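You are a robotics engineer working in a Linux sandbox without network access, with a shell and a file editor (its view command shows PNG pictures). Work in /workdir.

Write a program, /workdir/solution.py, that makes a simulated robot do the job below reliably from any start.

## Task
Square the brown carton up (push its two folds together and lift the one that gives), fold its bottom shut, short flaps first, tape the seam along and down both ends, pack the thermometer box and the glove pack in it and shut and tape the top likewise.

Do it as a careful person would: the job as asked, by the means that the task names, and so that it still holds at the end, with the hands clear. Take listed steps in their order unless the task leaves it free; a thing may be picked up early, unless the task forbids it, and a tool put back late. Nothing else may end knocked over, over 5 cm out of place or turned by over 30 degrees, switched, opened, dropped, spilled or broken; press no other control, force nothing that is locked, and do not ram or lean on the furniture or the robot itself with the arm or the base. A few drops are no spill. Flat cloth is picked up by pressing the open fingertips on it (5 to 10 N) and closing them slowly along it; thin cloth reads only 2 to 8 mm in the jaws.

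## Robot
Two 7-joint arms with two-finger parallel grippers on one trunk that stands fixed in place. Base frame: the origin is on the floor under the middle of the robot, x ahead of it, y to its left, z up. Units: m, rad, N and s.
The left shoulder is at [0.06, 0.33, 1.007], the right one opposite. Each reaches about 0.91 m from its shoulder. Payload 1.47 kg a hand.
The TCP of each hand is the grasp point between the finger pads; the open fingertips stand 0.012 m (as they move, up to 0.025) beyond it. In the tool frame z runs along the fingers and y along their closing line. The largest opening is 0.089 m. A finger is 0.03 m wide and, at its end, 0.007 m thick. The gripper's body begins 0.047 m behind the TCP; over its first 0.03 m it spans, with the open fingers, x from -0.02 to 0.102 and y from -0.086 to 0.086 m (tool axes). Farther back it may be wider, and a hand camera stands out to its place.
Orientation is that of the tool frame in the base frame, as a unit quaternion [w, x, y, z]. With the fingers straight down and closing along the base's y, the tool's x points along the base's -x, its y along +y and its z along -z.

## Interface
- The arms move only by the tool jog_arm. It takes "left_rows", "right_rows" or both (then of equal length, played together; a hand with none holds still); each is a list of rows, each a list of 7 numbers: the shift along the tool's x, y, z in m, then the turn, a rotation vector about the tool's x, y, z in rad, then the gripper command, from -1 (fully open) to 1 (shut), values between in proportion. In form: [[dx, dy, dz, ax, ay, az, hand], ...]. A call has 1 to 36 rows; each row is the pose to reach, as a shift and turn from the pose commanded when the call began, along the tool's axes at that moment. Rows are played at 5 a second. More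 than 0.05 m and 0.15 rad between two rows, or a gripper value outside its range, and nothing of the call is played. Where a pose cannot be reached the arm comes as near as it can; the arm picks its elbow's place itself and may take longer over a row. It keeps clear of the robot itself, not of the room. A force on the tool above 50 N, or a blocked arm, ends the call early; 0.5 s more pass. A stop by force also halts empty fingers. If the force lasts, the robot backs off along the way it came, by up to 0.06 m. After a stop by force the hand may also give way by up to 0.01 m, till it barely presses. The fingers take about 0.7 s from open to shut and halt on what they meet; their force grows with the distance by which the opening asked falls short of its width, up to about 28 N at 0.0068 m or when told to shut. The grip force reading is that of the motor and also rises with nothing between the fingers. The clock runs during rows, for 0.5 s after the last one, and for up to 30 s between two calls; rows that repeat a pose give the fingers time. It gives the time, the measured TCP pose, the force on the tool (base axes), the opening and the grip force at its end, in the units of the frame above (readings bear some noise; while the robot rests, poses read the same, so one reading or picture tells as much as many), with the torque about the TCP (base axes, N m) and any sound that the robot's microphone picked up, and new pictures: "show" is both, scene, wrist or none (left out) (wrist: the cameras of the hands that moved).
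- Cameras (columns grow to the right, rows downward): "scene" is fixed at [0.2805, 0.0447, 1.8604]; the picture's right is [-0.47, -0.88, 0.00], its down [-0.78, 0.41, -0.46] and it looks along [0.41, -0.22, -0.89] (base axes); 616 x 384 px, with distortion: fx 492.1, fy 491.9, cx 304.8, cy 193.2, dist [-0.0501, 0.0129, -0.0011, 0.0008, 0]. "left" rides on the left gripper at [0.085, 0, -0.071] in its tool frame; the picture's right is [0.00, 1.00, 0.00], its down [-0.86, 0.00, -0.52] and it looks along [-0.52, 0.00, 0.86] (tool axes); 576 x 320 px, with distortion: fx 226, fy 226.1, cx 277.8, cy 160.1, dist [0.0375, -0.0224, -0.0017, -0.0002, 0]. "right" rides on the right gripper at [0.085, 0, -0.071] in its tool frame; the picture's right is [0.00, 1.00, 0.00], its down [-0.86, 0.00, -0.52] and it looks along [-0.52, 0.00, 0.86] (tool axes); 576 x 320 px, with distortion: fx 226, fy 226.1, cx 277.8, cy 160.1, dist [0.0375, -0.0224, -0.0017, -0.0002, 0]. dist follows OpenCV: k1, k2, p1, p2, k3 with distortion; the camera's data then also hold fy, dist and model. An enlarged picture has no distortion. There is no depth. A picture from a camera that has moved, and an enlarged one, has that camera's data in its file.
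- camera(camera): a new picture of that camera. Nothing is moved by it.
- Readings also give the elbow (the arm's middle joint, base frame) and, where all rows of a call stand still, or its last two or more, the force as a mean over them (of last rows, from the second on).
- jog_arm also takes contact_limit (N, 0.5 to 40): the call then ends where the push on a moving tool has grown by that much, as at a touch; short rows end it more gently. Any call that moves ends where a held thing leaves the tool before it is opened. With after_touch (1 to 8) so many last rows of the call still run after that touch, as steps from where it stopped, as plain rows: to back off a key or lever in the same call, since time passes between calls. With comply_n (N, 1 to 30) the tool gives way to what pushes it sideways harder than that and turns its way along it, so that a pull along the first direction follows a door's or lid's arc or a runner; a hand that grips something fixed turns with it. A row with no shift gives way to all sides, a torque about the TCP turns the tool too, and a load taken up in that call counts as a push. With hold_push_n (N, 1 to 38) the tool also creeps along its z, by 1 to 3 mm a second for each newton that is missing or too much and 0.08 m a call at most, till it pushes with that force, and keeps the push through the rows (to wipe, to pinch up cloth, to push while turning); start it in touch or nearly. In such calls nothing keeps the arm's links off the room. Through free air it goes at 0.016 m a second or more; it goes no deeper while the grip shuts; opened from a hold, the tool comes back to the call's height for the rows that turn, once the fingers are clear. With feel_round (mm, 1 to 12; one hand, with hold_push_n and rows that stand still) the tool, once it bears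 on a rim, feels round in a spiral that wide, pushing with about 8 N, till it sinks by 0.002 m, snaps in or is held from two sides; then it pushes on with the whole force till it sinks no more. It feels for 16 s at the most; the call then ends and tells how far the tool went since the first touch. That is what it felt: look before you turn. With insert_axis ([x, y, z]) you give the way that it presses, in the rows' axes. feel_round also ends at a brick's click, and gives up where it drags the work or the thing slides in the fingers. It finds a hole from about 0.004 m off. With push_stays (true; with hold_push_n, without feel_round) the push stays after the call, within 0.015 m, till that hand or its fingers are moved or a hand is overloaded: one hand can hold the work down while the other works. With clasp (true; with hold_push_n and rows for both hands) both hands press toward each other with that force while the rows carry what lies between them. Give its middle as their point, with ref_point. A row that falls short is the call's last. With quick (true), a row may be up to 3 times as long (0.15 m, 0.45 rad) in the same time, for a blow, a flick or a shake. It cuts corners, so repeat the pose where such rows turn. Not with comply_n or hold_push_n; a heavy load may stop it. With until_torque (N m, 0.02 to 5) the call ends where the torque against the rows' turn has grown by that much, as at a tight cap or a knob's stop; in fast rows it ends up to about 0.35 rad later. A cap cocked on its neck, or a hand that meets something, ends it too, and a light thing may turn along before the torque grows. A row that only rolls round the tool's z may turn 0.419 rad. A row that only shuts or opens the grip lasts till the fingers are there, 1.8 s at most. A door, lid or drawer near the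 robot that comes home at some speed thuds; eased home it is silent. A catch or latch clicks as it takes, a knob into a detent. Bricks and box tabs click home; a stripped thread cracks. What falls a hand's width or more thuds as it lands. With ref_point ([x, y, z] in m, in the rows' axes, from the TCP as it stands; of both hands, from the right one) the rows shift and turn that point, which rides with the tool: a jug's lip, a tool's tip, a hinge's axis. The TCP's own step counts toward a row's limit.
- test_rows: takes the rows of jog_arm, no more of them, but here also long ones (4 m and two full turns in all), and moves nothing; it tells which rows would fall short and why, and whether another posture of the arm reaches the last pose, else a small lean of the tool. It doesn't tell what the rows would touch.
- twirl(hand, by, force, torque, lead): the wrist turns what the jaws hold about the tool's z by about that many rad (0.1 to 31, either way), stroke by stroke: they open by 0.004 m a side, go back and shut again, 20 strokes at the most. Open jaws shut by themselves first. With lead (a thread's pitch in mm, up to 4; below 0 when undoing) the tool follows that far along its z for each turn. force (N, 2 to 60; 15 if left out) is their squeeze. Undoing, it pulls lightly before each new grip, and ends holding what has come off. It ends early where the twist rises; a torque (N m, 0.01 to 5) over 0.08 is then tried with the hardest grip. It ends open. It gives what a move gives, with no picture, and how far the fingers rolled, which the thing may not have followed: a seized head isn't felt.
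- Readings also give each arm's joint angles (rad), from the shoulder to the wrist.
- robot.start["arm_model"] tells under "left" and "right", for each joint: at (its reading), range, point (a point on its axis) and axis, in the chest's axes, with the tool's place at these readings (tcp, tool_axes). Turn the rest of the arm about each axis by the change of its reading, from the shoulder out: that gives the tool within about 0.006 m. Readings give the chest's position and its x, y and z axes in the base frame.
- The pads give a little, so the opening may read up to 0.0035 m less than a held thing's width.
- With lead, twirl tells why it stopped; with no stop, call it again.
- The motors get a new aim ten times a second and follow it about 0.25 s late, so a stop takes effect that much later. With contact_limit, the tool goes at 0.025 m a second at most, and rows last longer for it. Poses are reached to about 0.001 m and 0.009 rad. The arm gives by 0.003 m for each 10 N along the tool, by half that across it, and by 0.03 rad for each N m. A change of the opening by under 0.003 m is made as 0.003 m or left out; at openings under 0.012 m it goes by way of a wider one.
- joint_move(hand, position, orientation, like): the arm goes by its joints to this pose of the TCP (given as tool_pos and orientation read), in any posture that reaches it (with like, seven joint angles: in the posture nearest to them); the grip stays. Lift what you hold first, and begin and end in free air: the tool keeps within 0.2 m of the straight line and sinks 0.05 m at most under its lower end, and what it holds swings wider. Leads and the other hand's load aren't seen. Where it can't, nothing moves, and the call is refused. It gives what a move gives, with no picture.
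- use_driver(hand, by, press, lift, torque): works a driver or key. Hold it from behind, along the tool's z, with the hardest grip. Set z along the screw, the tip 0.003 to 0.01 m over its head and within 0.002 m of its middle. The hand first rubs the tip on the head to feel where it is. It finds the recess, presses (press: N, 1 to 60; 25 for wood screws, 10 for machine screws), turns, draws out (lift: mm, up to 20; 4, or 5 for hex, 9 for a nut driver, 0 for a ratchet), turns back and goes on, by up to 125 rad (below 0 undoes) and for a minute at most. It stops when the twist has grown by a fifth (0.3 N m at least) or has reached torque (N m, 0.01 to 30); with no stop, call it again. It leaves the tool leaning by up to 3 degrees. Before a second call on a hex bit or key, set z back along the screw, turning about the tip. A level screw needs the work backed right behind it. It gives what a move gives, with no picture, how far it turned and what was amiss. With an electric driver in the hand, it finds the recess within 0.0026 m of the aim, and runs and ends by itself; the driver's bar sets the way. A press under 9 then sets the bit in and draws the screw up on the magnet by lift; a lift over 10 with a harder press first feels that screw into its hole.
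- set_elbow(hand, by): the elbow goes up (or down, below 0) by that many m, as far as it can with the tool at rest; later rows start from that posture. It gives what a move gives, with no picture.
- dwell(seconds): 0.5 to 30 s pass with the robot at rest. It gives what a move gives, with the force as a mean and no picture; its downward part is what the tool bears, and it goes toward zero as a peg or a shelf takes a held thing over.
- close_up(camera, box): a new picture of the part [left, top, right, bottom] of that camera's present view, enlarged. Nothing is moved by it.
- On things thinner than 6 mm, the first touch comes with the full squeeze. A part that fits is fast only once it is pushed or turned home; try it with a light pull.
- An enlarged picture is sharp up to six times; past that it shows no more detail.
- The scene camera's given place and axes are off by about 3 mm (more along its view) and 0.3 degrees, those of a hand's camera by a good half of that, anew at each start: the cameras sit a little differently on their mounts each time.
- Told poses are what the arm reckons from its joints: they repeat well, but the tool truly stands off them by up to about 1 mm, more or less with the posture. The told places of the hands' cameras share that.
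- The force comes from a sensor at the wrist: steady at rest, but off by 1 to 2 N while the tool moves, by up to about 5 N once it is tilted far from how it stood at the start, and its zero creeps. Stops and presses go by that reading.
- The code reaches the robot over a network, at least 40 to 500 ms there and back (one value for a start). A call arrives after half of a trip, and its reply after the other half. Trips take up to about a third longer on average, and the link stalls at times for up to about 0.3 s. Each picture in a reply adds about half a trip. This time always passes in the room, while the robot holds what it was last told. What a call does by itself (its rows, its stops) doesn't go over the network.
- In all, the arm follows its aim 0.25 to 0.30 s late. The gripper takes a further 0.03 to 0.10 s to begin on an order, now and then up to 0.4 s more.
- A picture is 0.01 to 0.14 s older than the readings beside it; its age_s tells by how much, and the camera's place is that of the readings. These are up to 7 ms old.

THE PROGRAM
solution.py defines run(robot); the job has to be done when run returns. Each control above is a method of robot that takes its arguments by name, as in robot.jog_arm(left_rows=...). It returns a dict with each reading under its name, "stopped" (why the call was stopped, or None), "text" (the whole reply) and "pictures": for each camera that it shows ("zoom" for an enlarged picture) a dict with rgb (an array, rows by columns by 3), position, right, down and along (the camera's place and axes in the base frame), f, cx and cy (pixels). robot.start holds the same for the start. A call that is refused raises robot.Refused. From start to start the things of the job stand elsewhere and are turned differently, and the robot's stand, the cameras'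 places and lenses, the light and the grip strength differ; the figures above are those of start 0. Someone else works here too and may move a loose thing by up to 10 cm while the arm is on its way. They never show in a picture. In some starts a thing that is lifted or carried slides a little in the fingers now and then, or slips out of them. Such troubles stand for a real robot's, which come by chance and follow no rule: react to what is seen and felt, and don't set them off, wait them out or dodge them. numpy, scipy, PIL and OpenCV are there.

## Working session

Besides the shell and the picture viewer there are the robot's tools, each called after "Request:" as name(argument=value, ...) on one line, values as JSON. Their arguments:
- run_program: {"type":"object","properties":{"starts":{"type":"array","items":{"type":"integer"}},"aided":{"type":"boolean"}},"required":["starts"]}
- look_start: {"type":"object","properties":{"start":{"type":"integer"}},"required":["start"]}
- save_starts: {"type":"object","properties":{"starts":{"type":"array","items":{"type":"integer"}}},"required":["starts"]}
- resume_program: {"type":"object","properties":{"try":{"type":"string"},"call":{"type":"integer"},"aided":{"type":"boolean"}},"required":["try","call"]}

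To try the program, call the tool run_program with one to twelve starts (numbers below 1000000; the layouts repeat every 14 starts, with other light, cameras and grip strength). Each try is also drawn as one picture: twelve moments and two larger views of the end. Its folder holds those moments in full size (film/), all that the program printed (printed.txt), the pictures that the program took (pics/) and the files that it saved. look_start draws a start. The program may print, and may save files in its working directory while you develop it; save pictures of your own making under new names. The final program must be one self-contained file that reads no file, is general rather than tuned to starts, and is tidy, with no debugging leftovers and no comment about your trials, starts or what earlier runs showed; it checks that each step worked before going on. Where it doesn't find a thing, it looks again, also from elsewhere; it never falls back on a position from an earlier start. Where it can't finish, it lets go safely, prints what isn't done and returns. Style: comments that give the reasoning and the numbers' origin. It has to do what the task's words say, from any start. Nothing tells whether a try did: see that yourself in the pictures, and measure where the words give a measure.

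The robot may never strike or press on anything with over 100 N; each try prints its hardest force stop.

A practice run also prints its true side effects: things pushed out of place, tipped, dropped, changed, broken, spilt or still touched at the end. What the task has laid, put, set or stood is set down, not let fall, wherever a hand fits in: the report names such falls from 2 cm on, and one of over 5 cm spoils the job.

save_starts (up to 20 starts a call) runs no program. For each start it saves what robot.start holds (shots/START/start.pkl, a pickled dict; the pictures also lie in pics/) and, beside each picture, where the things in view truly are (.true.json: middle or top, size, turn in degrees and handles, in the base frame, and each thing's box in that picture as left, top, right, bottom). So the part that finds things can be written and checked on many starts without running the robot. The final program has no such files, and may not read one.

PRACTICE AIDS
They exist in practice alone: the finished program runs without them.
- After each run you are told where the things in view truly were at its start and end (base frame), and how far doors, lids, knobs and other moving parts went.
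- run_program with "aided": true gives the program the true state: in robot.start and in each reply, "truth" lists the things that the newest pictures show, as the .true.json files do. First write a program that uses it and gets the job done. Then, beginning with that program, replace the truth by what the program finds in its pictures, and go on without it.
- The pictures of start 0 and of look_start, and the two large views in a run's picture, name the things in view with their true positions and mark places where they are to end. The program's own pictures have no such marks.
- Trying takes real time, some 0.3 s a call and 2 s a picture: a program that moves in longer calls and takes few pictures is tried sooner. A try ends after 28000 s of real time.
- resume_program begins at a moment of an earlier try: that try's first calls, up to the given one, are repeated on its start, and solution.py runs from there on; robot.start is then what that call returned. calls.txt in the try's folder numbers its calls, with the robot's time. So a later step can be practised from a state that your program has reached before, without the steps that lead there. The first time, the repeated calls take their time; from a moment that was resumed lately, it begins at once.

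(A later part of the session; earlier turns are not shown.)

```bash
cd /workdir/src; cat d_job.py
```

```text
# ------------------------------------------------------------------------------------------------------------
# The job
# ------------------------------------------------------------------------------------------------------------

GUN_GRIP = Pose(np.array([0.045, 0, 0.005]), frame((sin(46), 0, -cos(46)), X))


class Job:
    def __init__(self, robot):
        self.rig = Rig(robot)
        self.left, self.right = self.rig.hands
        self.eyes = Eyes(self.rig)
        self.edge = None
        self.berths = {}  # where the things that are being carried can be set down: the tool's pose, by their names
        self.gun_place = None

    @property
    def box(self):
        return self.rig.carton

    @box.setter
    def box(self, carton):
        self.rig.carton = carton

    def at_work(self, skew=90):
        centre = np.array([max(0.605, self.edge + 0.095), -0.19, TABLE]) + 0.05 * cos(skew) * heading(154)
        return Carton(centre, 154, self.box.deck or BOTTOM_UP, skew, self.box.flaps)

    def find_carton(self, *others):
        like = self.box
        self.left.park()
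        self.box = self.eyes.seek('carton', self.right, like.body.p, lambda view: view.carton(like, *others))
        return self.box

    def square_up(self):
        if self.edge is None:
            self.box = Carton(np.array([0.65, -0.25, TABLE]), -90, LYING, 2)
            self.left.park()
            self.edge = self.eyes.seek('table', self.right, self.box.centre - 0.05 * X, View.table_edge)
        flat = Carton(np.array([max(0.605, self.edge + 0.07), -0.27, TABLE]), -90, LYING, 2)
        shifts = iter((0, 0.001, -0.001, 0.002, 0, 0.001, -0.001, 0))
        for _ in range(8):
            box = self.find_carton(flat, flat._replace(skew=40), self.at_work(45))
            if box.deck == BOTTOM_UP:
                return self.set_square(box)
            if box.skew > 25:
                self.stand(box)
            elif np.linalg.norm(box.centre - flat.centre) > 0.025 or abs(box.yaw - flat.yaw) > 7:
                self.drag(box, flat)
            else:
                self.push_folds(box, next(shifts))
        raise Trouble('the carton does not open')

    def drag(self, box, goal):
        right = self.right
        start, end = (put((0, 0, tip(OPEN)), frame(-Z, -flat.n), flat.centre + 2 * CARD * Z) for flat in (box, goal))
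        right.go(start + 0.08 * Z, start, end)
        right.move(start + 0.008 * Z, rest=2)
        right.tare()
        right.press(-Z, 12, 2200)
        right.move(end + right.aim.p - start.p, step=0.008, rest=1)
        self.box = goal

    def push_folds(self, box, shift):
        left, right, s = self.left, self.right, box.s
        left.opening = right.opening = 0.045
        span = LENGTH + WIDTH - 2 * CARD
        lead = (-0.016, 0, tip(0.045))
        stop = put(lead, leaning(-s, 5, -s), box.centre - span / 2 * s + 0.0035 * Z)
        push = put(lead, leaning(s, 13, s), box.centre + span / 2 * s + (0.0092 + shift) * Z)

        def lifted(angle, overlap):
            return push + (WIDTH - CARD) * ((cos(angle) - 1) * s + (sin(angle) - sin(2)) * Z) - overlap / 2 * s

        left.go(stop - 0.012 * s + 0.08 * Z, stop, stop + 0.2 * Z)
        right.go(push + 0.012 * s + 0.08 * Z, push, lifted(86, 0.012))
        for height, step in ((0.02, 0.04), (0, 0.01)):
            self.rig.move({left: [stop - 0.012 * s + height * Z], right: [push + 0.012 * s + height * Z]}, step=step, rest=1)
        self.rig.tare()
        self.rig.move({left: [stop + 0.003 * s], right: [push - 0.003 * s]}, step=0.003, rest=2)
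        self.rig.move({left: [stop + 0.006 * s + 0.006 * Z, stop + 0.014 * s + 0.006 * Z],
                       right: [lifted(4.5, 0.012), lifted(4.5, 0.028)]}, step=0.002, rest=2)
        for angle, overlap, lean in ((10, 0.028, 5), (20, 0.028, 5), (30, 0.024, 5), (45, 0.018, 5), (60, 0.014, 10), (74, 0.013, 17), (86, 0.013, 17)):
            self.rig.move({left: [put(lead, leaning(-s, lean, -s), stop.carry(lead) + overlap / 2 * s + 0.003 * Z)],
                           right: [lifted(angle, overlap)]}, step=0.008, rest=1)
            if not 1.5 < right.force @ s < 26:
                break
        self.rig.move({left: [left.aim - 0.004 * s], right: [lifted(min(angle, 60), 0.008), lifted(min(angle, 40), 0)]}, step=0.01)
        self.rig.move({left: [left.aim - 0.02 * s], right: [right.aim + 0.03 * s]}, step=0.01)
        self.rig.move({left: [left.aim + 0.16 * Z], right: [right.aim + 0.08 * Z]})
        self.box = box._replace(skew=40, centre=box.centre - WIDTH / 2 * (1 - cos(40)) * s)

    @staticmethod
    def pinching(box, side, along):
        """The pose for pinching the upper long flap on the left (-1) or right (1)."""
        lean = 35 if side > 0 else 40
        hinge = side * WIDTH / 2 * heading(box.skew) + WALL / 2 * Z
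        pose = Pose(hinge + along * X + 0.045 * Z, leaning(X, lean, -X)).about(hinge, side * X, box.flaps[1 + side])
        return box.body.holding(pose)

    def pinch(self, goals):
        self.rig.move({hand: [pose.back(0.07)] for hand, pose in goals.items()}, step=0.02)
        self.rig.move({hand: [pose] for hand, pose in goals.items()}, step=0.007)
        for hand in goals:
            hand.jaws(SHUT)
        if not all(0.002 < hand.width < 0.006 for hand in goals):
            raise Trouble('no flap is between the fingers')
        for hand in goals:
            hand.holds = 'flap'

    def unpinch(self, *hands):
        for hand in hands:
            hand.jaws(0.025)
        self.rig.move({hand: [hand.aim.back(0.08)] for hand in hands}, step=0.02)

    def stand(self, box):
        right = self.right
        standing = self.at_work(box.skew)
        grip, goal = self.pinching(box, 1, 0.01), self.pinching(standing, 1, 0.01)
        right.opening = 0.03
        right.go(grip.back(0.1) + 0.1 * Z, grip.back(0.07), grip, grip + 0.25 * Z)
        self.pinch({right: grip})
        right.move(grip + 0.25 * Z, step=0.03)
        right.swing(goal + 0.12 * Z, goal)
        right.move(goal + 0.025 * Z, step=0.02, rest=2)
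        right.touch(goal - 0.01 * Z)
        self.unpinch(right)
        self.box = standing

    def set_square(self, box):
        for _ in range(5):
            work = self.at_work(box.skew)
            if abs(box.skew - 90) < 8 and np.linalg.norm(box.centre - work.centre) < 0.015 and abs(box.yaw - work.yaw) < 5:
                return
            way = [box, work]
            grips, peak = ((0.01, -0.045), 110) if box.skew < 55 else ((0.035, 0.015), 137)
            if abs(box.skew - 90) >= 8:
                way += [self.at_work(skew) for skew in (*np.linspace(box.skew, peak, 8), peak, *np.linspace(peak, peak - 48, 5))]
            paths = {hand: [self.pinching(shape, side, along) for shape in way] for hand, side, along in zip((self.right, self.left), (1, -1), grips)}
            for hand, path in paths.items():
                hand.opening = 0.032
                hand.go(path[0].back(0.09) + 0.02 * Z, *path)
            self.pinch({hand: path[0] for hand, path in paths.items()})
            self.rig.move({hand: [pose + 0.008 * Z for pose in path] for hand, path in paths.items()}, step=0.008, rest=1)
            self.rig.move({hand: path[-1:] for hand, path in paths.items()}, step=0.004)
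            self.box = way[-1]
            self.unpinch(*paths)
            box = self.find_carton()
        raise Trouble('the carton does not stay square')

    def shut(self):
        box = self.find_carton()
        if box.flaps[0] < 25:
            self.set_square(box)
            box = self.box
            self.fold_short_flaps(box)
            self.fold_left_flap(box)
        self.fold_right_flap(box)
        self.fetch_gun()
        self.tape(box)
        self.left.park()
        self.set_down(self.right)
        self.gun_place = None
        self.inspect()

    def inspect(self):
        self.box = self.box._replace(flaps=FOLDED)
        box = self.find_carton(self.box._replace(flaps=(45, 88, 45, 88)))
        if min(box.flaps[0], box.flaps[2]) < 70:
            raise Trouble('the flaps have sprung up again')
        for hand, end, side, camera in ((self.right, -1, 1.2 * box.n - box.s, X), (self.left, 1, box.s, box.s)):
            hand.opening = OPEN
            hand.go(looking(box.at(end * LENGTH / 2, 0, -0.02), side, 40, 0.24, camera))
            view = self.eyes.view(hand.side)
            hand.park()
            seen = view.carton(box) or box
            places = [(end * s, 0) for s in np.arange(0.01, 0.1, 0.02)] + [(end * (LENGTH + CARD) / 2, -z) for z in (0.012, 0.03)]
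            ratios = [view.taped(seen, *place) for place in places]
            note('TAPE', np.round(ratios, 1), np.round([view.taped(seen, end * (LENGTH + CARD) / 2, -z) for z in (0.05, 0.07, 0.09)], 1))
            if min(ratios) < 1.22:
                raise Trouble('the tape has a gap')

    def fold_short_flaps(self, box):
        left, right, s, n = self.left, self.right, box.s, box.n

        def near(x, z):
            return put((0, 0, tip(SHUT)), leaning(s, 55, -n), box.at(LENGTH / 2 - x, 0.024, z - 0.005))

        def far(x, z):
            return put((0, -OPEN / 2, tip(OPEN)), frame(-Z, n), box.at(x - LENGTH / 2, 0.024, z - 0.005))

        left.opening, right.opening = SHUT, OPEN
        right.go(far(-0.02, 0.1), far(-0.02, 0.05), far(0.06, 0))
        left.go(near(-0.05, 0.09), near(-0.03, 0.05), near(0.03, 0))
        self.rig.move({left: [near(-0.026, 0.05)], right: [far(-0.02, 0.05)]}, step=0.02, rest=2)
        self.rig.tare()
        self.rig.move({left: [near(*w) for w in ((-0.006, 0.05), (0.01, 0.045), (0.025, 0.034))],
                       right: [far(*w) for w in ((0.0, 0.048), (0.015, 0.042), (0.03, 0.03))]}, step=0.008, rest=1)
        left.move(near(0.032, 0.018), near(0.033, 0.0), step=0.008, rest=1)
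        right.move(far(0.042, 0.016), far(0.054, 0.005), far(0.06, -0.006), step=0.008, rest=1)
        self.box = box._replace(flaps=(box.flaps[0], 47, box.flaps[2], 47))
        left.move(near(0.02, 0.02), near(-0.05, 0.09), step=0.015, rest=1)

    @staticmethod
    def folding(box, angle):
        hinge = box.at(0, -WIDTH / 2, -0.001)
        return Pose(hinge + 0.085 * box.s + 0.047 * Z, leaning(box.s, 70, box.s)).about(hinge, -box.s, angle)

    def fold_left_flap(self, box):
        left, right = self.left, self.right
        arc = [self.folding(box, angle) for angle in np.linspace(box.flaps[0], 70, 9)]
        left.opening = 0.04
        left.go(arc[0].back(0.08), *arc)
        self.pinch({left: arc[0]})
        left.move(*arc[1:], step=0.008, rest=1)
        self.box = box._replace(flaps=(40, 88, box.flaps[2], 88))
        right.move(right.aim + 0.05 * Z, step=0.015)
        right.opening = SHUT
        right.move(right.aim + 0.05 * Z)

    def fold_right_flap(self, box):
        left, right, s, n = self.left, self.right, box.s, box.n

        def push(x, z):
            R = leaning(n - 0.7 * s, 25, n)
            return put((0, 0, tip(SHUT)), frame(R[:, 2], np.cross(s, R[:, 2])), box.at(-0.03, WIDTH / 2 - x, z))

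        def hold(across, z):
            return put((0.016, 0, tip(0.04)), leaning(s, 30, s), box.at(0.07, across, z))

        if not left.holds:
            right.opening = SHUT
            right.go(push(-0.06, 0.11), push(0.042, 0.006))
        right.move(push(-0.06, 0.11), push(-0.055, 0.055), rest=1)
        right.tare()
        right.move(*[push(*w) for w in ((-0.02, 0.055), (-0.005, 0.052), (0.01, 0.044), (0.02, 0.034), (0.03, 0.022),
                                        (0.038, 0.012), (0.042, 0.006))], step=0.008, rest=1)
        self.box = box._replace(flaps=(45, 88, 45, 88))
        if left.holds:
            left.move(self.folding(box, 55), self.folding(box, 40), step=0.008)
            self.unpinch(left)
        left.opening = 0.04
        left.go(hold(-0.03, 0.085) + 0.04 * s, hold(0, 0))
        left.move(hold(-0.022, 0.065), rest=2)
        left.tare()
        left.move(hold(-0.016, 0.04), hold(-0.008, 0.02), hold(0, 0.002), step=0.008, rest=2)
        left.press(-Z, 14)
        note('HOLD', left.pose.p[2] - hold(0, 0).p[2])
        if left.pose.p[2] > hold(0, 0.008).p[2]:
            raise Trouble('the long flaps do not go down')
        right.move(push(0.03, 0.03), push(-0.03, 0.1), step=0.015)

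    def take(self, hand, name, place, find, grip_for, opening, width):
        """Finds a thing, looks at it again from above and grips it. Gives the pose in which it lay."""
        lies = self.eyes.seek(name, hand, place, find)
        for _ in range(5):
            grip = grip_for(lies)
            hand.opening = opening
            hand.go(grip + 0.11 * Z, grip)
            seen = find(self.eyes.view(hand.side))
            if seen is None:
                lies = self.eyes.seek(name, hand, lies.p, find)
                continue
            (distance, angle), lies = lies.apart(seen), seen
            if distance > 0.025 or angle > 0.2:
                continue
            grip = grip_for(lies)
            hand.move(grip + 0.045 * Z, step=0.02, rest=1)
            if not hand.touch(grip, 8):
                hand.jaws(SHUT)
                if abs(hand.width - width) < 0.005:
                    hand.holds, self.berths[name] = name, grip
                    return lies
                hand.jaws(opening)
            hand.move(grip + 0.11 * Z, step=0.02)
        raise Trouble(f'the {name} is not to be gripped')

    def set_down(self, hand):
        berth = self.berths[hand.holds]
        hand.swing(berth + 0.15 * Z, berth)
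        hand.move(berth + 0.025 * Z, step=0.02, rest=1)
        hand.holds = None
        hand.touch(berth - 0.01 * Z, 3.5)
        hand.jaws(min(hand.width + 0.025, 0.078))
        hand.move(berth + 0.15 * Z, step=0.03)

    def fetch_gun(self):
        lies = self.take(self.right, 'tape gun', np.array([0.72, -0.58, TABLE]), View.gun,
                         lambda lies: lies.holding(GUN_GRIP), 0.06, 0.022)
        self.gun_place = self.gun_place or lies
        self.berths['tape gun'] = self.gun_place.holding(GUN_GRIP)
        self.right.move(self.right.aim + 0.15 * Z, step=0.02, rest=2)

    def tape(self, box):
        left, right, s, n = self.left, self.right, box.s, box.n
        held = GUN_GRIP
        end = (LENGTH + CARD) / 2 + ROLLER_RADIUS
        depth = 0.052 if box.deck == BOTTOM_UP else 0.034

        def gun(x, z, tilt):
            nose = -s * cos(tilt) - Z * sin(tilt)
            axes = np.column_stack([nose, np.cross(n, nose), n])
            return Pose(box.at(x, 0, z) + axes @ (held.p - ROLLER), axes @ held.R)

        left.press(-Z, 14)
        start = gun(-end - 0.02, -depth, 88)
        right.swing(start + 0.15 * n + 0.03 * Z, start, gun(-end, 0.012, 88), gun(0, 0.012, 88), gun(end, 0.012, 42), gun(end, -0.056, 42))
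        held = self.eyes.view('right').held_gun(right.pose, held)
        if held is None:
            raise Trouble('the tape gun is not seen in the hand')
        self.berths['tape gun'] = self.gun_place.holding(held)
        right.move(gun(-end - 0.02, -depth, 88), step=0.025)
        right.move(gun(-end - 0.008, -depth, 88), step=0.005, rest=2)
        right.tare()
        right.press(s, 5.5, 750)
        first = (right.aim.p - gun(0, 0, 88).p) @ s
        right.move(gun(first, -0.004, 88), step=0.004, rest=2)
        right.move(gun(first - 0.006, 0.004, 88), gun(first - 0.004, 0.016, 88), gun(first + 0.012, 0.016, 88), step=0.005, rest=2)
        right.press(-Z, 8)
        top = (right.aim.p - gun(0, 0, 88).p) @ Z
        right.move(gun(0.0, top, 88), step=0.008)
        out = unit(0.8 * s - n)
        side = put((0.016, 0, tip(SHUT)), leaning(out, 35, out), box.at(0.04, -0.06, 0))
        left.move(left.aim + 0.025 * Z, step=0.008)
        left.opening = SHUT
        left.move(left.aim + 0.05 * Z + 0.03 * s)
        left.go(side + 0.07 * Z + 0.03 * out, side)
        left.move(side + 0.015 * Z, rest=2)
        left.tare()
        left.move(side - 0.004 * Z, step=0.004, rest=2)
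        left.press(-Z, 18, 2200)
        last = first + 2 * (end - 0.007)
        right.move(gun(0.03, top, 80), gun(0.06, top, 60), gun(0.09, top, 42), gun(last - 0.008, top, 42), step=0.006, rest=2)
        right.move(gun(last + 0.004, top + 0.003, 42), gun(last + 0.016, top, 42), gun(last + 0.016, -0.008, 42), step=0.005, rest=2)
        right.tare()
        right.press(-s, 5.5, 750)
        last = (right.aim.p - gun(0, 0, 42).p) @ s
        right.move(gun(last, -0.053, 42), step=0.005, rest=1)
        right.move(gun(last + 0.003, -0.053, 56), step=0.004, rest=1)
        right.move(gun(end + 0.025, -0.05, 56), step=0.008)
        right.move(gun(end + 0.03, 0.05, 70), gun(0.05, 0.06, 88) + 0.1 * n)
        left.move(side + 0.03 * Z, side + 0.07 * Z + 0.06 * out, step=0.015)

    def turn_over(self):
        for _ in range(3):
            box = self.find_carton(self.box._replace(deck=BOTTOM_UP, flaps=FOLDED), self.box._replace(deck=UPRIGHT, flaps=UNFOLDED))
            if box.deck == UPRIGHT:
                return self.set_square(box)
            self.flip(box)
        raise Trouble('the carton stays bottom up')

    def flip(self, box):
        left, right, s, n = self.left, self.right, box.s, box.n
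        axis = box.centre + 0.092 * Z
        spindle = put((0, 0, tip(0.02)), frame(-n, s), axis + (WIDTH + CARD) / 2 * n)
        pivot = put((-0.016, 0, tip(SHUT)), frame(0.72 * n - 0.38 * s - 0.58 * Z, -n), axis - (WIDTH + CARD) / 2 * n)
        rise = 0.085 * Z
        rolled = [(spindle + rise).about(axis + rise, n, a) for a in np.linspace(0, 180, 7)]
        right.opening, left.opening = 0.02, SHUT
        right.go(spindle + 0.05 * n + 0.08 * Z, spindle, *rolled, rolled[-1] - rise)
        left.go(pivot - 0.04 * n + 0.08 * Z, pivot, pivot + rise)
        self.rig.move({left: [pivot - 0.02 * n], right: [spindle + 0.02 * n]}, rest=2)
        self.rig.tare()
        squeeze = 0.0
        for _ in range(6):
            clasp = (right.force - left.force) @ n / 2
            if clasp > 9:
                break
            squeeze += min(0.004, (11 - clasp) / 2500)
            self.rig.move({left: [pivot + squeeze * n], right: [spindle - squeeze * n]}, step=0.005, rest=2)
        else:
            raise Trouble('the carton is not between the hands')
        self.rig.move({left: [left.aim + rise], right: [right.aim + rise]}, step=0.015, rest=1)
        right.move(*[pose - squeeze * n for pose in rolled[1:]], rest=1)
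        drop = rise + (2 * 0.092 - BOTTOM_UP) * Z
        self.rig.move({left: [left.aim - drop + 0.01 * Z], right: [right.aim - drop + 0.01 * Z]}, step=0.015, rest=1)
        self.rig.move({left: [left.aim - 0.011 * Z], right: [right.aim - 0.011 * Z]}, step=0.003, rest=1)
        self.rig.move({left: [left.aim - 0.03 * n], right: [right.aim + 0.03 * n]}, step=0.006)
        self.rig.move({left: [left.aim - 0.02 * n + 0.1 * Z], right: [right.aim + 0.03 * n + 0.1 * Z]})
        self.box = box._replace(deck=UPRIGHT, flaps=UNFOLDED)

    def spread_flaps(self):
        box = self.box
        left, right, s, n = self.left, self.right, box.s, box.n

        def finger(side, x, z):
            R = leaning(side * n + (0.9 * s if side < 0 else 0 * s), 27 if side < 0 else 17, side * n)
            return put((0.016, 0, tip(SHUT)), R, box.at(0, side * (WIDTH / 2 + x), z))

        way = ((-0.022, 0.048), (0.0, 0.047), (0.017, 0.043), (0.032, 0.035), (0.043, 0.026))
        left.opening = right.opening = SHUT
        for hand, side in ((right, 1), (left, -1)):
            hand.go(finger(side, -0.022, 0.11) + 0.04 * side * n, *[finger(side, *w) for w in way])
        self.rig.move({left: [finger(-1, -0.022, 0.1), finger(-1, *way[0])], right: [finger(1, -0.022, 0.1), finger(1, *way[0])]}, step=0.02, rest=2)
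        self.rig.move({left: [finger(-1, *w) for w in way[1:]], right: [finger(1, *w) for w in way[1:]]}, step=0.008, rest=1)
        self.rig.move({left: [finger(-1, 0.01, 0.06), finger(-1, 0.02, 0.12)], right: [finger(1, 0.01, 0.06), finger(1, 0.02, 0.12)]}, step=0.015, rest=1)
        self.box = box._replace(flaps=(-20, 0, -20, 0))

    def put_in(self, pack, floor, gap):
        if max(self.box.flaps[0], self.box.flaps[2]) > -12:
            self.spread_flaps()
        box = self.find_carton()
        self.right.park()
        left, s = self.left, box.s
        fingertip, hold = (0, 0, tip(pack.width)), (pack.height - 0.01) * Z

        def grip_for(lies):
            return put(fingertip, leaning(-lies.R[:, 0], 26, lies.R[:, 0]), lies.p + hold)

        self.take(left, pack.name, np.array([0.68, 0.07, TABLE]), lambda view: view.pack(pack), grip_for, 0.078, pack.width)
        inside = put(fingertip, leaning(s, 26, -s), box.centre - 0.005 * s + floor * Z + hold)
        above = inside + (UPRIGHT + FLAP + 0.02 - floor) * Z
        left.move(left.aim + 0.06 * Z, step=0.02)
        left.move(Pose(np.array([min(left.aim.p[0], 0.68), left.aim.p[1], above.p[2]]), left.aim.R), above, step=0.025, rest=2)
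        left.tare()
        left.move(inside + (gap + 0.015) * Z, step=0.008, rest=1)
        left.holds = None
        left.touch(inside + gap * Z, 6)
        left.jaws(pack.width + 0.006)
        left.move(inside + 0.032 * Z, step=0.008)
        left.jaws(0.02)
        left.move(above, step=0.02)
        left.jaws(OPEN)
        lies = self.eyes.view('left').pack(pack, TABLE + floor)
        if lies is None or np.linalg.norm((lies.p - box.centre)[:2]) > 0.04:
            raise Trouble(f'the {pack.name} is not seen in the carton')

    def let_go(self):
        """Takes the hands off the work; the tape gun or a pack goes back to where it was taken from."""
        for hand in self.rig.hands:
            if hand.holds in self.berths:
                outward = unit((hand.aim.p - self.box.centre) * [1, 1, 0]) * (0.02 if hand is self.right else 0)
                hand.move(hand.aim + outward, hand.aim + outward + 0.15 * Z, step=0.01)
            else:
                hand.jaws(max(hand.width, 0.025))
                hand.move(hand.aim.back(0.07), step=0.015)
        for hand in sorted(self.rig.hands, key=lambda hand: hand.holds is not None):
            if hand.holds:
                self.set_down(hand)
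            hand.park()

    def steps(self):
        return [('square the carton up', self.square_up),
                ('shut and tape its bottom', self.shut),
                ('turn it over', self.turn_over),
                ('pack the thermometer box', lambda: self.put_in(PACKS[0], 0.007, 0.011)),
                ('pack the glove pack', lambda: self.put_in(PACKS[1], 0.047, 0)),
                ('shut and tape its top', self.shut)]


def main(robot):
    job = Job(robot)
    steps = job.steps()
    for k, (name, step) in enumerate(steps):
        for _ in range(3):
            try:
                step()
                note('DONE', name, CALLS[0], job.rig.sounds.count('rip'), [s for s in job.rig.sounds if s != 'rip'], state(job.rig)); job.rig.sounds = []
                break
            except (Trouble, robot.Refused) as trouble:
                note(f'Trying to {name}: {trouble}', CALLS[0], [(f.name, f.lineno) for f in traceback.extract_tb(trouble.__traceback__)][1:])
                job.let_go()
        else:
            print('Not done:', '; '.join(name for name, _ in steps[k:]))
            return
    job.rig.park()
```

```bash
cd /workdir/src; cat b_things.py c_eyes.py
```

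```text
# ------------------------------------------------------------------------------------------------------------
# The things
# ------------------------------------------------------------------------------------------------------------

# The carton's measures: long and short wall from crease to crease, wall height, flap length, card thickness.
LENGTH, WIDTH, WALL, FLAP, CARD = 0.2135, 0.1435, 0.101, 0.07, 0.0035
SLOT = 0.005  # by which a flap ends short of each corner
# Its three attitudes, each named by the height of the face that is shut next: none when it lies on a long wall,
# flap + wall + card when it stands on its open top flaps, wall + card above and below when it stands on its bottom.
LYING, BOTTOM_UP, UPRIGHT = 0.0, 0.1745, 0.106
UNFOLDED, FOLDED = (0, 0, 0, 0), (90, 90, 90, 90)


def slab(a, b, reach):
    """The corners of a piece of card that has the edge a-b and extends from it by the vector reach."""
    half = unit(np.cross(b - a, reach)) * CARD / 2
    return np.array([point + side for point in (a, b, a + reach, b + reach) for side in (half, -half)])


class Carton(NamedTuple):
    """The carton. s runs along its long walls, n is level and a quarter turn to the left of s.

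    Standing, s points toward the robot's left shoulder: the near end is at +s, the far end at -s, the left
    wall at -n and the right wall at +n. Lying, s points to the right and the bottom flaps face the robot.
    """
    centre: np.ndarray  # the point of the table under the middle of the four walls
    yaw: float  # heading of s
    deck: float
    skew: float = 90.0  # angle from the long to the short walls: 2 when flat, 90 when square
    flaps: tuple = UNFOLDED  # inward bends of the upper flaps: left, near, right, far

    @property
    def s(self):
        return heading(self.yaw)

    @property
    def n(self):
        return heading(self.yaw + 90)

    @property
    def body(self):
        """The middle of the four walls, with axes along the long walls, across them and toward the upper flaps."""
        if self.deck == LYING:
            return Pose(self.centre + (WIDTH * sin(self.skew) + CARD) / 2 * Z, np.column_stack([self.s, Z, -self.n]))
        return Pose(self.centre + (self.deck - CARD - WALL / 2) * Z, turn(Z, self.yaw))

    def at(self, s, n, z):
        """A point given from the middle of the deck."""
        return self.centre + s * self.s + n * self.n + (self.deck + z) * Z

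    def parts(self):
        across = WIDTH / 2 * heading(self.skew)
        creases = [a * LENGTH / 2 * X + b * across for a, b in ((-1, -1), (1, -1), (1, 1), (-1, 1))]
        pieces = []
        for k, bend in enumerate(self.flaps):
            a, b = creases[k], creases[(k + 1) % 4]
            inward = unit(np.cross(Z, b - a))
            hinge = (WALL / 2 - CARD * (k % 2)) * Z  # the short flaps hinge one card lower, to lie under the long ones
            inset = SLOT * unit(b - a)
            pieces += [slab(a - WALL / 2 * Z, b - WALL / 2 * Z, WALL * Z),
                       slab(a + inset + hinge, b - inset + hinge, FLAP * (cos(bend) * Z + sin(bend) * inward)),
                       slab(a + inset - hinge, b - inset - hinge, FLAP * (inward if self.deck == UPRIGHT else -Z))]
        return self.body.carry(pieces)

    def near(self, points, margin):
        """Whether any of the points comes within margin of the box around the carton."""
        axes = turn(Z, self.yaw)
        own, others = self.parts().reshape(-1, 3) @ axes, points @ axes
        return np.any(np.all((others > own.min(axis=0) - margin) & (others < own.max(axis=0) + margin), axis=1))


class Pack(NamedTuple):
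    """A box to be packed. Its sides and the right half of its top bear its colour, the left half is white."""
    name: str
    colour: str
    length: float
    width: float
    height: float

    def parts(self, lies, eye):
        """The coloured faces that show from the point eye, if the middle of the pack's underside has the pose lies."""
        xs, ys, zs = (-self.length / 2, self.length / 2), (-self.width / 2, self.width / 2), (0, self.height)
        eye = (eye - lies.p) @ lies.R
        faces = [corners(xs, (ys[0], 0), zs[1:])]
        faces += [corners([x], ys, zs) for x in xs if eye[0] / x > 1]
        faces += [corners(xs, [y], zs) for y in ys if eye[1] / y > 1]
        return lies.carry(faces)


PACKS = (Pack('thermometer box', 'teal', 0.17, 0.056, 0.04), Pack('glove pack', 'purple', 0.16, 0.054, 0.038))


def disc(x, y, z, radius):
    return np.array([(x + radius * cos(a), y + radius * sin(a), z) for a in range(0, 360, 10)])


# The tape gun lies on its side. Its own frame has the origin in the handle's middle, x toward the nose, y toward
# the side of the tape roll and the blade, and z along the axes of the roll and the roller.
GUN_HEIGHT = 0.029  # of that origin over the table
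GUN_HANDLE = corners((-0.054, 0.07), (-0.0097, 0.0097), (-0.015, 0.015))
GUN_HUB = disc(0.1284, 0.0266, 0.0271, 0.0364)  # the upper face of the roll's core; it and the handle are red
GUN_OUTLINE = corners((-0.056, 0.13, 0.247), (-0.045, 0.081), (-0.029, 0.029))
ROLLER, ROLLER_RADIUS = np.array([0.2352, -0.0326, 0.0]), 0.012


# ------------------------------------------------------------------------------------------------------------
# Seeing: a thing is found by fitting the outline of its model to the outline of its colour in a picture
# ------------------------------------------------------------------------------------------------------------

# Hue and its tolerance in degrees, and least saturation, with the table taken as white. The least saturation is
# about half the thing's own, which puts the outline in the middle of a blurred edge.
COLOURS = {'brown': (26, 12, 0.24), 'red': (0, 13, 0.3), 'teal': (188, 22, 0.17), 'purple': (260, 25, 0.15)}


def outside(shapes, pixels):
    """How far the pixels lie outside the union of some convex shapes (negative inside)."""
    distance = np.full(len(pixels), np.inf)
    for shape in shapes:
        hull = shape[cv2.convexHull(shape.astype(np.float32), returnPoints=False).ravel()]
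        normals = (np.roll(hull, -1, axis=0) - hull)[:, ::-1] * [1, -1]
        normals /= np.linalg.norm(normals, axis=1, keepdims=True) + 1e-9
        distance = np.minimum(distance, (pixels @ normals.T - np.sum(hull * normals, axis=1)).max(axis=1))
    return distance


def grown(mask, pixels):
    return cv2.dilate(mask.astype(np.uint8), np.ones((2 * pixels + 1,) * 2, np.uint8)) > 0


def slid(lies, x):
    """A pose on the table, varied by three unknowns."""
    return lies.about(lies.p, Z, 15 * x[2]) + 0.03 * np.array([*x[:2], 0])


class View:
    """A picture, freed of its distortion and its colour cast, and doubled in size so that outlines come out finer."""

    def __init__(self, picture, arms=()):
        self.eye = np.array(picture['position'])
        self.axes = np.column_stack([picture['right'], picture['down'], picture['along']])
        lens = np.array([[picture['f'], 0, picture['cx']], [0, picture.get('fy', picture['f']), picture['cy']], [0, 0, 1]])
        self.lens = np.diag([2, 2, 1]) @ lens
        rows, columns = picture['rgb'].shape[:2]
        source = cv2.initUndistortRectifyMap(lens, np.array(picture.get('dist', np.zeros(5)), float), None, self.lens,
                                             (2 * columns, 2 * rows), cv2.CV_32FC1)
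        rgb = cv2.remap(cv2.GaussianBlur(picture['rgb'].astype(np.float32), (0, 0), 0.6), *source, cv2.INTER_LINEAR)
        paleness = np.where(rgb.max(axis=2) < 250, rgb.min(axis=2), 0)
        white = rgb[paleness >= np.percentile(paleness, 88)].mean(axis=0)
        self.rgb = rgb / (white + 1e-3)
        self.hue, self.saturation, self.value = cv2.split(cv2.cvtColor(self.rgb, cv2.COLOR_RGB2HSV))
        # Nothing is known behind the black fingers, behind the arms and beyond the picture's edge.
        self.hidden = (self.value < 0.13) | self.drawn(arms)
        self.hidden[[0, -1]] = self.hidden[:, [0, -1]] = True

    def project(self, points):
        seen = (points - self.eye) @ self.axes @ self.lens.T
        return seen[..., :2] / np.maximum(seen[..., 2:], 0.01)

    def on_level(self, pixels, z):
        """The points at height z that show at these pixels."""
        rays = np.column_stack([pixels, np.ones(len(pixels))]) @ np.linalg.inv(self.lens).T @ self.axes.T
        return self.eye + rays * (z - self.eye[2]) / np.minimum(rays[:, 2:], -1e-3)

    def drawn(self, parts):
        """The pixels that some convex parts cover; parts that reach behind the camera are left out."""
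        mask = np.zeros(self.value.shape, np.uint8)
        for part in parts:
            if np.all((part - self.eye) @ self.axes[:, 2] > 0.02):
                cv2.fillConvexPoly(mask, cv2.convexHull(self.project(part).round().astype(np.int32)), 1)
        return mask > 0

    def coloured(self, colour):
        hue, tolerance, saturation = COLOURS[colour]
        mask = (np.abs((self.hue - hue + 180) % 360 - 180) < tolerance) & (self.saturation > saturation) & ~self.hidden
        return cv2.morphologyEx(mask.astype(np.uint8), cv2.MORPH_OPEN, np.ones((3, 3), np.uint8)) > 0

    def patch(self, colour, z, reach, around, within):
        """The largest patch of a colour whose middle, taken at height z, lies within a distance of the point around,
        together with the patches in its reach. Gives its pixels, its middle and the heading of its long axis."""
        _, labels, stats, middles = cv2.connectedComponentsWithStats(self.coloured(colour).astype(np.uint8))
        places = self.on_level(middles, z)
        areas = stats[:, cv2.CC_STAT_AREA] * (np.linalg.norm((places - around)[:, :2], axis=1) < within)
        areas[0] = 0
        if areas.max() < 150:
            return None
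        mask = ((areas > 0.06 * areas.max()) & (np.linalg.norm(places - places[areas.argmax()], axis=1) < reach))[labels]
        points = self.on_level(np.argwhere(mask)[::5, ::-1], z)
        x, y = np.linalg.eigh(np.cov(points[:, :2].T))[1][:, 1]
        return mask, points.mean(axis=0), np.degrees(np.arctan2(y, x))

    def fit(self, mask, guesses, varied, unknowns, parts):
        """The variation of one of the guesses whose convex parts have the mask's outline, or None.

        varied(guess, x) varies a guess by some unknowns, scaled so that 1 is a change that may well be.
        """
        # Slots, creases and lettering inside a patch are no outline.
        mask = cv2.morphologyEx(mask.astype(np.uint8), cv2.MORPH_CLOSE, np.ones((7, 7), np.uint8)) > 0
        outline = np.argwhere(mask & grown(~mask, 1) & ~grown(self.hidden, 4))[:, ::-1].astype(float)
        if len(outline) < 80:
            return None
        outline = outline[::len(outline) // 400 + 1]
        unity = np.eye(unknowns + 1)
        best, least = None, np.inf
        for guess in guesses:
            def misses(x):  # one more unknown lets blur thicken or thin the whole patch, by about a pixel
                return outside(map(self.project, parts(varied(guess, x[:-1]))), outline) - x[-1]

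            # Gauss-Newton steps that heed ever nearer points only (scale, in pixels), so that stray edges drop out.
            x = np.zeros(unknowns + 1)
            for scale in (60, 40, 30, 20, 14, 10, 7, 5, 4, 3, 3):
                miss, prior = misses(x), 4 * scale ** 2
                slopes = np.column_stack([misses(x + 0.001 * way) - miss for way in unity]) / 0.001
                weighted = slopes.T / (1 + (miss / scale) ** 2) ** 2
                x -= np.linalg.solve(weighted @ slopes + prior * unity, weighted @ miss + prior * x)
            found = varied(guess, x[:-1])
            drawn = self.drawn(parts(found)) & ~self.hidden
            strays = np.mean(1 - 1 / (1 + (misses(x) / 3) ** 2))
            empty, spilt = np.sum(drawn & ~mask) / (drawn.sum() + 1), np.mean(~grown(drawn, 3)[mask])
            # Lettering and glare leave up to two fifths of a pack's faces empty.
            if strays < 0.6 and empty < 0.45 and spilt < 0.15 and strays + empty + spilt < least:
                best, least = found, strays + empty + spilt
                self.quality = (strays, empty, spilt)
        return best

    def table_edge(self):
        """The x of the table's near edge, where the dark floor gives way to the pale top."""
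        xs = np.arange(0.38, 0.66, 0.002)
        u, v = self.project(corners(xs, np.linspace(-0.6, 0.2, 41), [TABLE])).astype(np.float32).reshape(len(xs), -1, 2).T
        seen = cv2.remap(np.where(self.hidden, np.nan, self.value).astype(np.float32), u, v, cv2.INTER_NEAREST,
                         borderValue=np.nan)
        rises = np.nansum(np.clip(seen[:, 4:] - seen[:, :-4], 0, 0.3), axis=0)
        return xs[2 + rises.argmax()] if rises.max() > 2 else None

    def carton(self, like, *others):
        """The carton, which is expected to be like the first one given, but may have the shape of the others."""
        patch = self.patch('brown', like.body.p[2], 0.16, like.centre, 0.3)
        if patch is None:
            return None
        mask, middle, long_axis = patch
        if like.deck == UPRIGHT:  # what lies in it makes no hole
            mask = binary_fill_holes(mask)

        def varied(box, x):  # a flat carton's flaps and a taped one's corners hardly move
            skew, bend = (1, 0.1) if box.skew < 5 else (15, 3) if box.deck == LYING else (15, 20) if box.deck == BOTTOM_UP else (2, 20)
            return Carton(box.centre + 0.05 * np.array([*x[:2], 0]), box.yaw + 20 * x[2], box.deck,
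                          box.skew + skew * x[3], tuple(box.flaps + bend * x[4:]))

        # It is looked for both where it is expected and where the patch is, in case it has been moved.
        guesses = [like, *others]
        guesses += [box._replace(centre=np.array([*middle[:2], TABLE]), yaw=box.yaw + (long_axis - box.yaw + 90) % 180 - 90)
                    for box in guesses]
        return self.fit(mask, guesses, varied, 8, Carton.parts)

    def taped(self, box, s, z):
        """Whether tape shows on the carton's middle line at this place.

        Its red exceeds its green by 1.5 to 1.9 times as much as the card's beside it; white glare leaves that alone.
        """
        def warmth(ns):
            u, v = self.project(np.array([box.at(s, n, z) for n in ns])).astype(np.float32).T
            red, green, _ = np.median(cv2.remap(self.rgb, u, v, cv2.INTER_LINEAR).reshape(-1, 3), axis=0)
            return red - green

        beside = np.linspace(0.034, 0.054, 5)  # the tape is 0.048 wide
        return warmth(np.linspace(-0.014, 0.014, 9)) / warmth([*beside, *-beside])

    def pack(self, pack, floor=TABLE):
        """The pose of the middle of the pack's underside, with x pointing away from the robot."""
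        patch = self.patch(pack.colour, floor + pack.height, 0.14, 0.7 * X, 0.4)
        if patch is None:
            return None
        mask, middle, long_axis = patch

        def lettering(lies):  # the white half bears some, the table on the other side of the coloured half doesn't
            half = self.drawn([lies.carry(corners((-0.07, 0.07), (0.005, 0.022), [pack.height]))]) & ~self.hidden & ~mask
            return np.abs(cv2.Laplacian(cv2.GaussianBlur(self.value, (0, 0), 2), cv2.CV_32F))[half].sum()

        guesses = [Pose(middle + pack.width / 4 * heading(yaw + 90) - pack.height * Z, turn(Z, yaw))
                   for yaw in (long_axis, long_axis + 180)]
        fits = [self.fit(mask, [guess], slid, 3, lambda lies: pack.parts(lies, self.eye)) for guess in guesses]
        lies = max((found for found in fits if found is not None), key=lettering, default=None)
        return None if lies is None else lies if lies.R[0, 0] > 0 else lies.about(lies.p, Z, 180)

    def gun(self):
        """The pose of the tape gun on the table."""
        patch = self.patch('red', TABLE + 0.05, 0.2, np.array([0.7, -0.5, 0]), 0.4)
        if patch is None:
            return None
        mask, middle, long_axis = patch
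        # The red parts' middle lies 0.08 ahead of the handle's, and their long axis 12 degrees left of it.
        guesses = [Pose(np.array([*middle[:2], TABLE + GUN_HEIGHT]) - 0.08 * heading(yaw), turn(Z, yaw - 12))
                   for yaw in (long_axis, long_axis + 180)]
        return self.fit(mask, guesses, slid, 3, lambda lies: [lies.carry(GUN_HANDLE), lies.carry(GUN_HUB)])

    def held_gun(self, tool, grip):
        """The tool's pose in the frame of the gun that it holds, which may have sagged or slid from the pose grip."""
        def varied(pose, x):
            return pose.about(pose.p, Y, 6 * x[3]) + x[:3] * [0.01, 0.002, 0.002]

        def hub(pose):
            return [tool.carry((GUN_HUB - pose.p) @ pose.R)]

        # The hub fills half the picture's height. The handle is left out: the fingers' shine spoils its outline.
        _, labels = cv2.connectedComponents(self.coloured('red').astype(np.uint8))
        counts = np.bincount(labels[self.drawn(hub(grip))], minlength=2)
        return self.fit(labels == 1 + counts[1:].argmax(), [grip], varied, 4, hub)


def looking(place, side, slant, distance, camera):
    """The tool pose for a view of a place from some side, slanted off the vertical, with the camera toward camera.

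    The camera looks 31 degrees off the fingers; 23 put the place in the half of the picture that they leave free.
    """
    back = sin(slant) * unit(side) + cos(slant) * Z
    return put(CAMERA, frame(-back, camera) @ turn(Y, 23), place + distance * back)


class Eyes:
    """Looks for things with a hand's camera from up to three sides, and last with the fixed camera."""

    def __init__(self, rig):
        self.rig = rig

    def view(self, camera):
        picture = self.rig.take(self.rig.robot.camera(camera=camera))['pictures'][camera]
        return View(picture, [part for hand in self.rig.hands if hand.side != camera for part in hand.arm_parts()])

    def seek(self, name, hand, place, find):
        """What find makes of the first view of the place in which it finds anything."""
        hand.opening = OPEN
        for side, slant in ((180, 24), (140, 30), (220, 30)):
            try:
                hand.go(looking(place, heading(side), slant, 0.45, heading(side)))
            except NoWay:
                continue
            if (found := find(self.view(hand.side))) is not None:
                return found
        self.rig.park()
        if (found := find(self.view('scene'))) is None:
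            raise Trouble(f'the {name} is not to be seen')
        return found
```

```bash
cd /workdir; ls dev; cat dev/inst.py; echo ------; cat dev/tail.py; echo -----; wc dev/s6.py; cat dev/lg.sh; cat dev/rp.py; ls runs | tail -12
```

```text
base.py
c1.py
e1.py
e10.py
e11.py
e12.py
e13.py
e14.py
e15.py
e16.py
e17.py
e18.py
e19.py
e2.py
e20.py
e21.py
e22.py
e23.py
e24.py
e3.py
e4.py
e5.py
e6.py
e7.py
e8.py
e9.py
geo.py
gun.py
inst.py
kin.py
lg.sh
mk.sh
mock.py
mont.py
off.py
pr.sh
rp.py
s6.py
tail.py
tr.py
v.py
v2.py
v3.py
v4.py
v5.py
v6.py


# ---- development instrumentation (not part of the final program)
import traceback, sys, pickle
LOG = open('log.txt', 'w'); CALLS = [0]
def fmt(w): return np.array2string(np.round(np.asarray(w, float), 3), separator=' ', suppress_small=True, max_line_width=200) if isinstance(w, (float, np.ndarray, tuple, list)) and np.asarray(w).dtype.kind in 'fi' else str(w)
def log(*words): print(*[fmt(w) for w in words], file=LOG, flush=True)
def note(*words): log('NOTE', *words); print(*[fmt(w) for w in words])
def T_(rig): return {t['name'].replace('brown carton ', ''): t for t in rig.readings.get('truth') or []}
def state(rig):
    T = T_(rig); out = ''
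    for n, t in sorted(T.items()):
        if 'now' in t and abs(t['now']) > 1.5 and 'wall' not in n:
            out += ''.join(w[0] if w not in ('bottom', 'top') else w[0].upper() for w in n.split()[:2]) + '%.0f ' % t['now']
    sk = [T[n]['now'] for n in ('left wall', 'right wall') if n in T] + [180 - T[n]['now'] for n in ('back wall',) if n in T]
    if sk: out += 'sk%.0f ' % sk[0]
    if 'brown carton' in T:
        t = T['brown carton']; c = np.array(t['centre'])
        if 'back wall' in T: c = (c + T['back wall']['centre']) / 2
        out += f"{'C' if 'back wall' in T else 'F'}{fmt(c)} y{t['yaw']:.0f} t{t['tilt']}"
    return out
def where():
    f = sys._getframe(2); out = []
    while f:
        if isinstance(f.f_locals.get('self'), Job): out.append(f'{f.f_code.co_name}:{f.f_lineno}')
        f = f.f_back
    return out[0] if out else '-'
_take = Rig.take
def take(self, reply):
    r = _take(self, reply); CALLS[0] += 1
    if not reply.get('pictures'):
        A = np.eye(3) if self.carton is None else np.array([self.carton.s, self.carton.n, Z])
        log(CALLS[0], where(), *[np.round(A @ h.force).astype(int).tolist().__repr__().replace(' ', '') + f'{h.width*1000:.0f}' for h in self.hands], state(self), reply.get('heard') or '', ('STOP ' + reply['stopped'][:50]) if reply['stopped'] else '')
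    return r
Rig.take = take
_view = Eyes.view; LAST = {}; LOOKS = []
def view(self, camera):
    v = _view(self, camera); LAST['rig'] = self.rig; LAST['n'] = LAST.get('n', 0) + 1; LAST['cam'] = camera
    return v
Eyes.view = view
def wrap(name):
    orig = getattr(View, name)
    def f(self, *a, **k):
        self.quality = (9, 9, 9); r = orig(self, *a, **k); rig = LAST['rig']; T = T_(rig); out = [r]
        if isinstance(r, Carton): out = [r.centre[:2], 'y%.1f sk%.0f' % (r.yaw, r.skew), np.round(r.flaps).astype(int).tolist().__repr__(), '|', state(rig)]
        elif name == 'held_gun' and r is not None: out = [r.p - GUN_GRIP.p, 'rot%.1f' % np.degrees(rotvec(r.R @ GUN_GRIP.R.T))[1]]
        elif isinstance(r, Pose):
            t = T.get(a[0].name if name == 'pack' else 'red tape gun'); out = [r.p, 'y%.1f' % np.degrees(np.arctan2(r.R[1, 0], r.R[0, 0])), '|', t and t.get('handles', t['centre']), t and t['yaw']]
        log(CALLS[0], 'SEE', LAST['n'], LAST['cam'], name, *out, 'q', np.round(self.quality, 2))
        LOOKS.append((LAST['n'], LAST['cam'], name, [tuple(x) if isinstance(x, tuple) else x for x in a], k, list(T.values()), {h.side: h.arm_parts() for h in rig.hands}))
        pickle.dump(LOOKS, open('looks.pkl', 'wb'))
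        return r
    setattr(View, name, f)
for _n in ('carton', 'pack', 'gun', 'held_gun', 'table_edge'): wrap(_n)
------
def run(robot):
    import traceback
    try:
        main(robot)
    except Exception as e:
        print('EXC', repr(e), [(f.name, f.lineno) for f in traceback.extract_tb(e.__traceback__)][-5:])
-----
   1  197 1708 dev/s6.py
#!/bin/bash
# lg.sh run from to [grep]  : compact log
d=$(ls -d /workdir/runs/$1* 2>/dev/null | head -1); [ "$1" = last ] && d=$(ls -dt /workdir/runs/* | head -1)
awk -v a=${2:-0} -v b=${3:-9999} '($1+0>=a && $1+0<=b && $1!="NOTE")' $d/log.txt | grep -E "${4:-.}" | sed -E 's/ +/ /g; s/\[ /[/g; s/([^0-9])0\.([0-9])/\1.\2/g; s/ t(0|90|180)\b//; s/fold_//; s/_flaps//; s/_carton//; s/(rip,? ?)/r/g; s/stopped in row//' | python3 -c "
import sys,re
last=None
for l in sys.stdin:
    l=l.rstrip(); m=re.match(r'(\d+ \S+ \S+ \S+ )(.* y-?\d+(?: t\d+)?)(.*)',l)
    if m and ' SEE ' not in l:
        toks=re.findall(r'[CF]\[.*?\]|\S+',m.group(2)); new=[t for t in toks if last is None or t not in last]; last=toks
        l=m.group(1)+' '.join(new)+m.group(3)
    print(l[:190])
"
exec(open('/workdir/dev/v.py').read())
import os
class U(pickle.Unpickler):
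    def find_class(s,m,n): return globals()[n] if n in('Pose','Carton','Pack') else super().find_class(m,n)
def true_carton(T,like):
    T={t['name'].replace('brown carton ',''):t for t in T}
    if 'back wall' not in T or 'brown carton' not in T: return None
    t=T['brown carton']; c=(np.array(t['centre'])+T['back wall']['centre'])/2; yaw=like.yaw+(t['yaw']-like.yaw+90)%180-90; same=abs((t['yaw']-yaw+180)%360-180)<90
    k='top' if like.deck==UPRIGHT else 'bottom'; names=('front','right','back','left') if like.deck!=UPRIGHT else ('front','left','back','right')
    sk=180-T['back wall']['now']
    return Carton(np.array([*c[:2],TABLE]),yaw,like.deck,180-sk if like.deck==UPRIGHT else sk,tuple(T.get(f'{n} {k} flap',{'now':np.nan})['now'] for n in names))
def looks(pat,name):
    for d in sorted(sum((glob.glob(f'/workdir/runs/{p}*') for p in pat.split(',')),[])):
        if not os.path.exists(d+'/looks.pkl'): continue
        pics=[p for p in sorted(glob.glob(d+'/pics/*.png')) if not os.path.basename(p).startswith('000')]
        for n,cam,nm,a,k,T,arms in U(open(d+'/looks.pkl','rb')).load():
            if nm==name and n<=len(pics):
                a=[Carton(*x) if nm=='carton' else Pack(*x) if nm=='pack' and i==0 else Pose(*x) if nm=='held_gun' else x for i,x in enumerate(a)]
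                yield os.path.basename(d)+':%d'%n,cam,(lambda p=pics[n-1],arms=arms,cam=cam:View(lp(p),[x for h in arms if h!=cam for x in arms[h]])),a,k,T
046_start6
047_start6
048_start13
048_start4
049_start4
050_start4
051_start4
052_start4
053_start1
053_start11
053_start3
053_start5
```

```bash
cd /workdir; cat runs/053_start1/printed.txt | cut -c1-330; ls runs/053_start1/pics | head -50; dev/lg.sh 053_start1 122 150
```

```text
DONE square the carton up 88 0 [] sk84 C[ 0.6   -0.188  0.841] y154 t90
HOLD -0.001
Trying to shut and tape its bottom: the tape gun has slipped out of the right hand 133 [('shut', 890), ('fetch_gun', 1023), ('move', 224), ('move', 348), ('play', 369), ('move', 348), ('play', 370), ('check_loads', 386)]
HOLD -0.001
TAPE [2.  2.  1.9 1.9 2.  1.5 1.4] [1.5 1.1 1. ]
TAPE [2.  2.  2.  1.9 2.  2.3 2.3] [2.2 1.1 1. ]
DONE shut and tape its bottom 215 13 ['snap'] bB90 fB90 lB90 rB90 sk88 C[ 0.587 -0.169  0.841] y163 t90
Trying to turn it over: no flap is between the fingers 225 [('turn_over', 1079), ('set_square', 874), ('pinch', 838)]
DONE turn it over 236 0 [] bB90 fB90 fT2 lB90 rB90 sk88 C[ 0.6   -0.18   0.841] y157 t90
Trying to pack the thermometer box: stopped in row 12 (right hand): the force on the tool passed its limit at 56 N (the readings are from after the stop); the commanded pose is now the measured one 242 [('<lambda>', 1177), ('put_in', 1132), ('spread_flaps', 1126), ('move', 348), ('play', 378)]
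Trying to pack the thermometer box: stopped in row 15 (left hand): the force on the tool passed its limit at 56 N (the readings are from after the stop); the commanded pose is now the measured one 272 [('<lambda>', 1177), ('put_in', 1147), ('move', 224), ('move', 348), ('play', 378)]
EXC NoWay("a place is out of the left hand's reach") [('run', 1256), ('main', 1193), ('let_go', 1170), ('set_down', 1011), ('swing', 302)]
000_left.json
000_left.png
000_right.json
000_right.png
000_scene.json
000_scene.png
004_right.json
004_right.png
006_right.json
006_right.png
018_right.json
018_right.png
048_right.json
048_right.png
067_right.json
067_right.png
091_right.json
091_right.png
114_right.json
114_right.png
116_right.json
116_right.png
156_right.json
156_right.png
160_right.json
160_right.png
177_right.json
177_right.png
192_right.json
192_right.png
196_right.json
196_right.png
202_right.json
202_right.png
248_right.json
248_right.png
250_right.json
250_right.png
255_left.json
255_left.png
258_right.json
258_right.png
279_right.json
279_right.png
304_right.json
304_right.png
308_left.json
308_left.png
311_left.json
311_left.png
122 right_flap:982 [2,-1,13]41 [0,0,0]0 bB89 fB90 lB90 rB90 sk87 C[.595 -.186 .841] y156
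123 take:986 [2,-1,13]41 [0,0,0]89 
124 take:986 [3,-1,13]41 [0,0,0]89 
125 SEE 9 right gun [.714 -.617 .749] y32.1 | [[.718 -.615 .749]] 31. q [.11 .07 0. ]
126 take:990 [2,-1,13]41 [0,0,0]60 
127 take:990 [2,-1,13]41 [0,0,0]60 
128 SEE 10 right gun [.72 -.612 .749] y31.8 | [[.718 -.615 .749]] 31. q [.13 0. 0. ]
129 take:999 [2,-1,13]41 [0,0,0]60 
130 take:1000 [2,-1,13]41 [0,0,0]60 bB90
131 take:1001 [2,-1,13]41 [-1,0,2]22 
132 fetch_gun:1023 [0,-1,6]40 [0,0,0]0 bB85 fB86 STOP  9 (right hand): the held thing left
133 fetch_gun:1023 [2,-1,16]41 [0,0,0]0 bB90 fB90
134 let_go:1166 [2,-1,16]42 [0,0,0]0 
135 let_go:1167 [0,0,0]40 [0,0,0]0 bB52 fB52 lB88 sk88 C[.582 -.174 .841] y160
136 let_go:1166 [0,0,0]40 [0,0,0]25 
137 let_go:1167 [0,0,-1]40 [0,1,0]25 
138 let_go:1171 [0,0,0]40 [0,0,0]25 
139 let_go:1171 [-1,-1,1]40 [0,0,0]25 
140 let_go:1171 [0,-1,1]40 [0,0,0]25 fB52
141 find:763 [0,-1,1]40 [0,0,0]89 
142 find:763 [-1,-1,1]40 [0,0,0]89 
143 SEE 11 right carton [.578 -.175] y160.7 sk87 [53, 88, 50, 88] | bB52 fB52 lB88 rB88 sk88 C[.582 -.174 .841] y160 q [.06 .03 0. ]
144 right_flap:964 [-1,-1,1]40 [0,0,0]0 rB88
145 right_flap:964 [-1,-1,1]40 [0,0,0]0 
146 right_flap:965 [-1,-1,1]40 [0,0,0]0 
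147 right_flap:967 [-1,-1,1]40 [1,2,7]0 bB75 fT2 rB89 C[.584 -.168 .841] y161
148 right_flap:974 [0,0,0]40 [0,1,7]0 bB76
149 right_flap:975 [0,0,0]40 [0,1,7]0 
150 right_flap:977 [1,-2,6]40 [-1,2,4]0 bB82 fB84 lB89 C[.584 -.169 .841]
```

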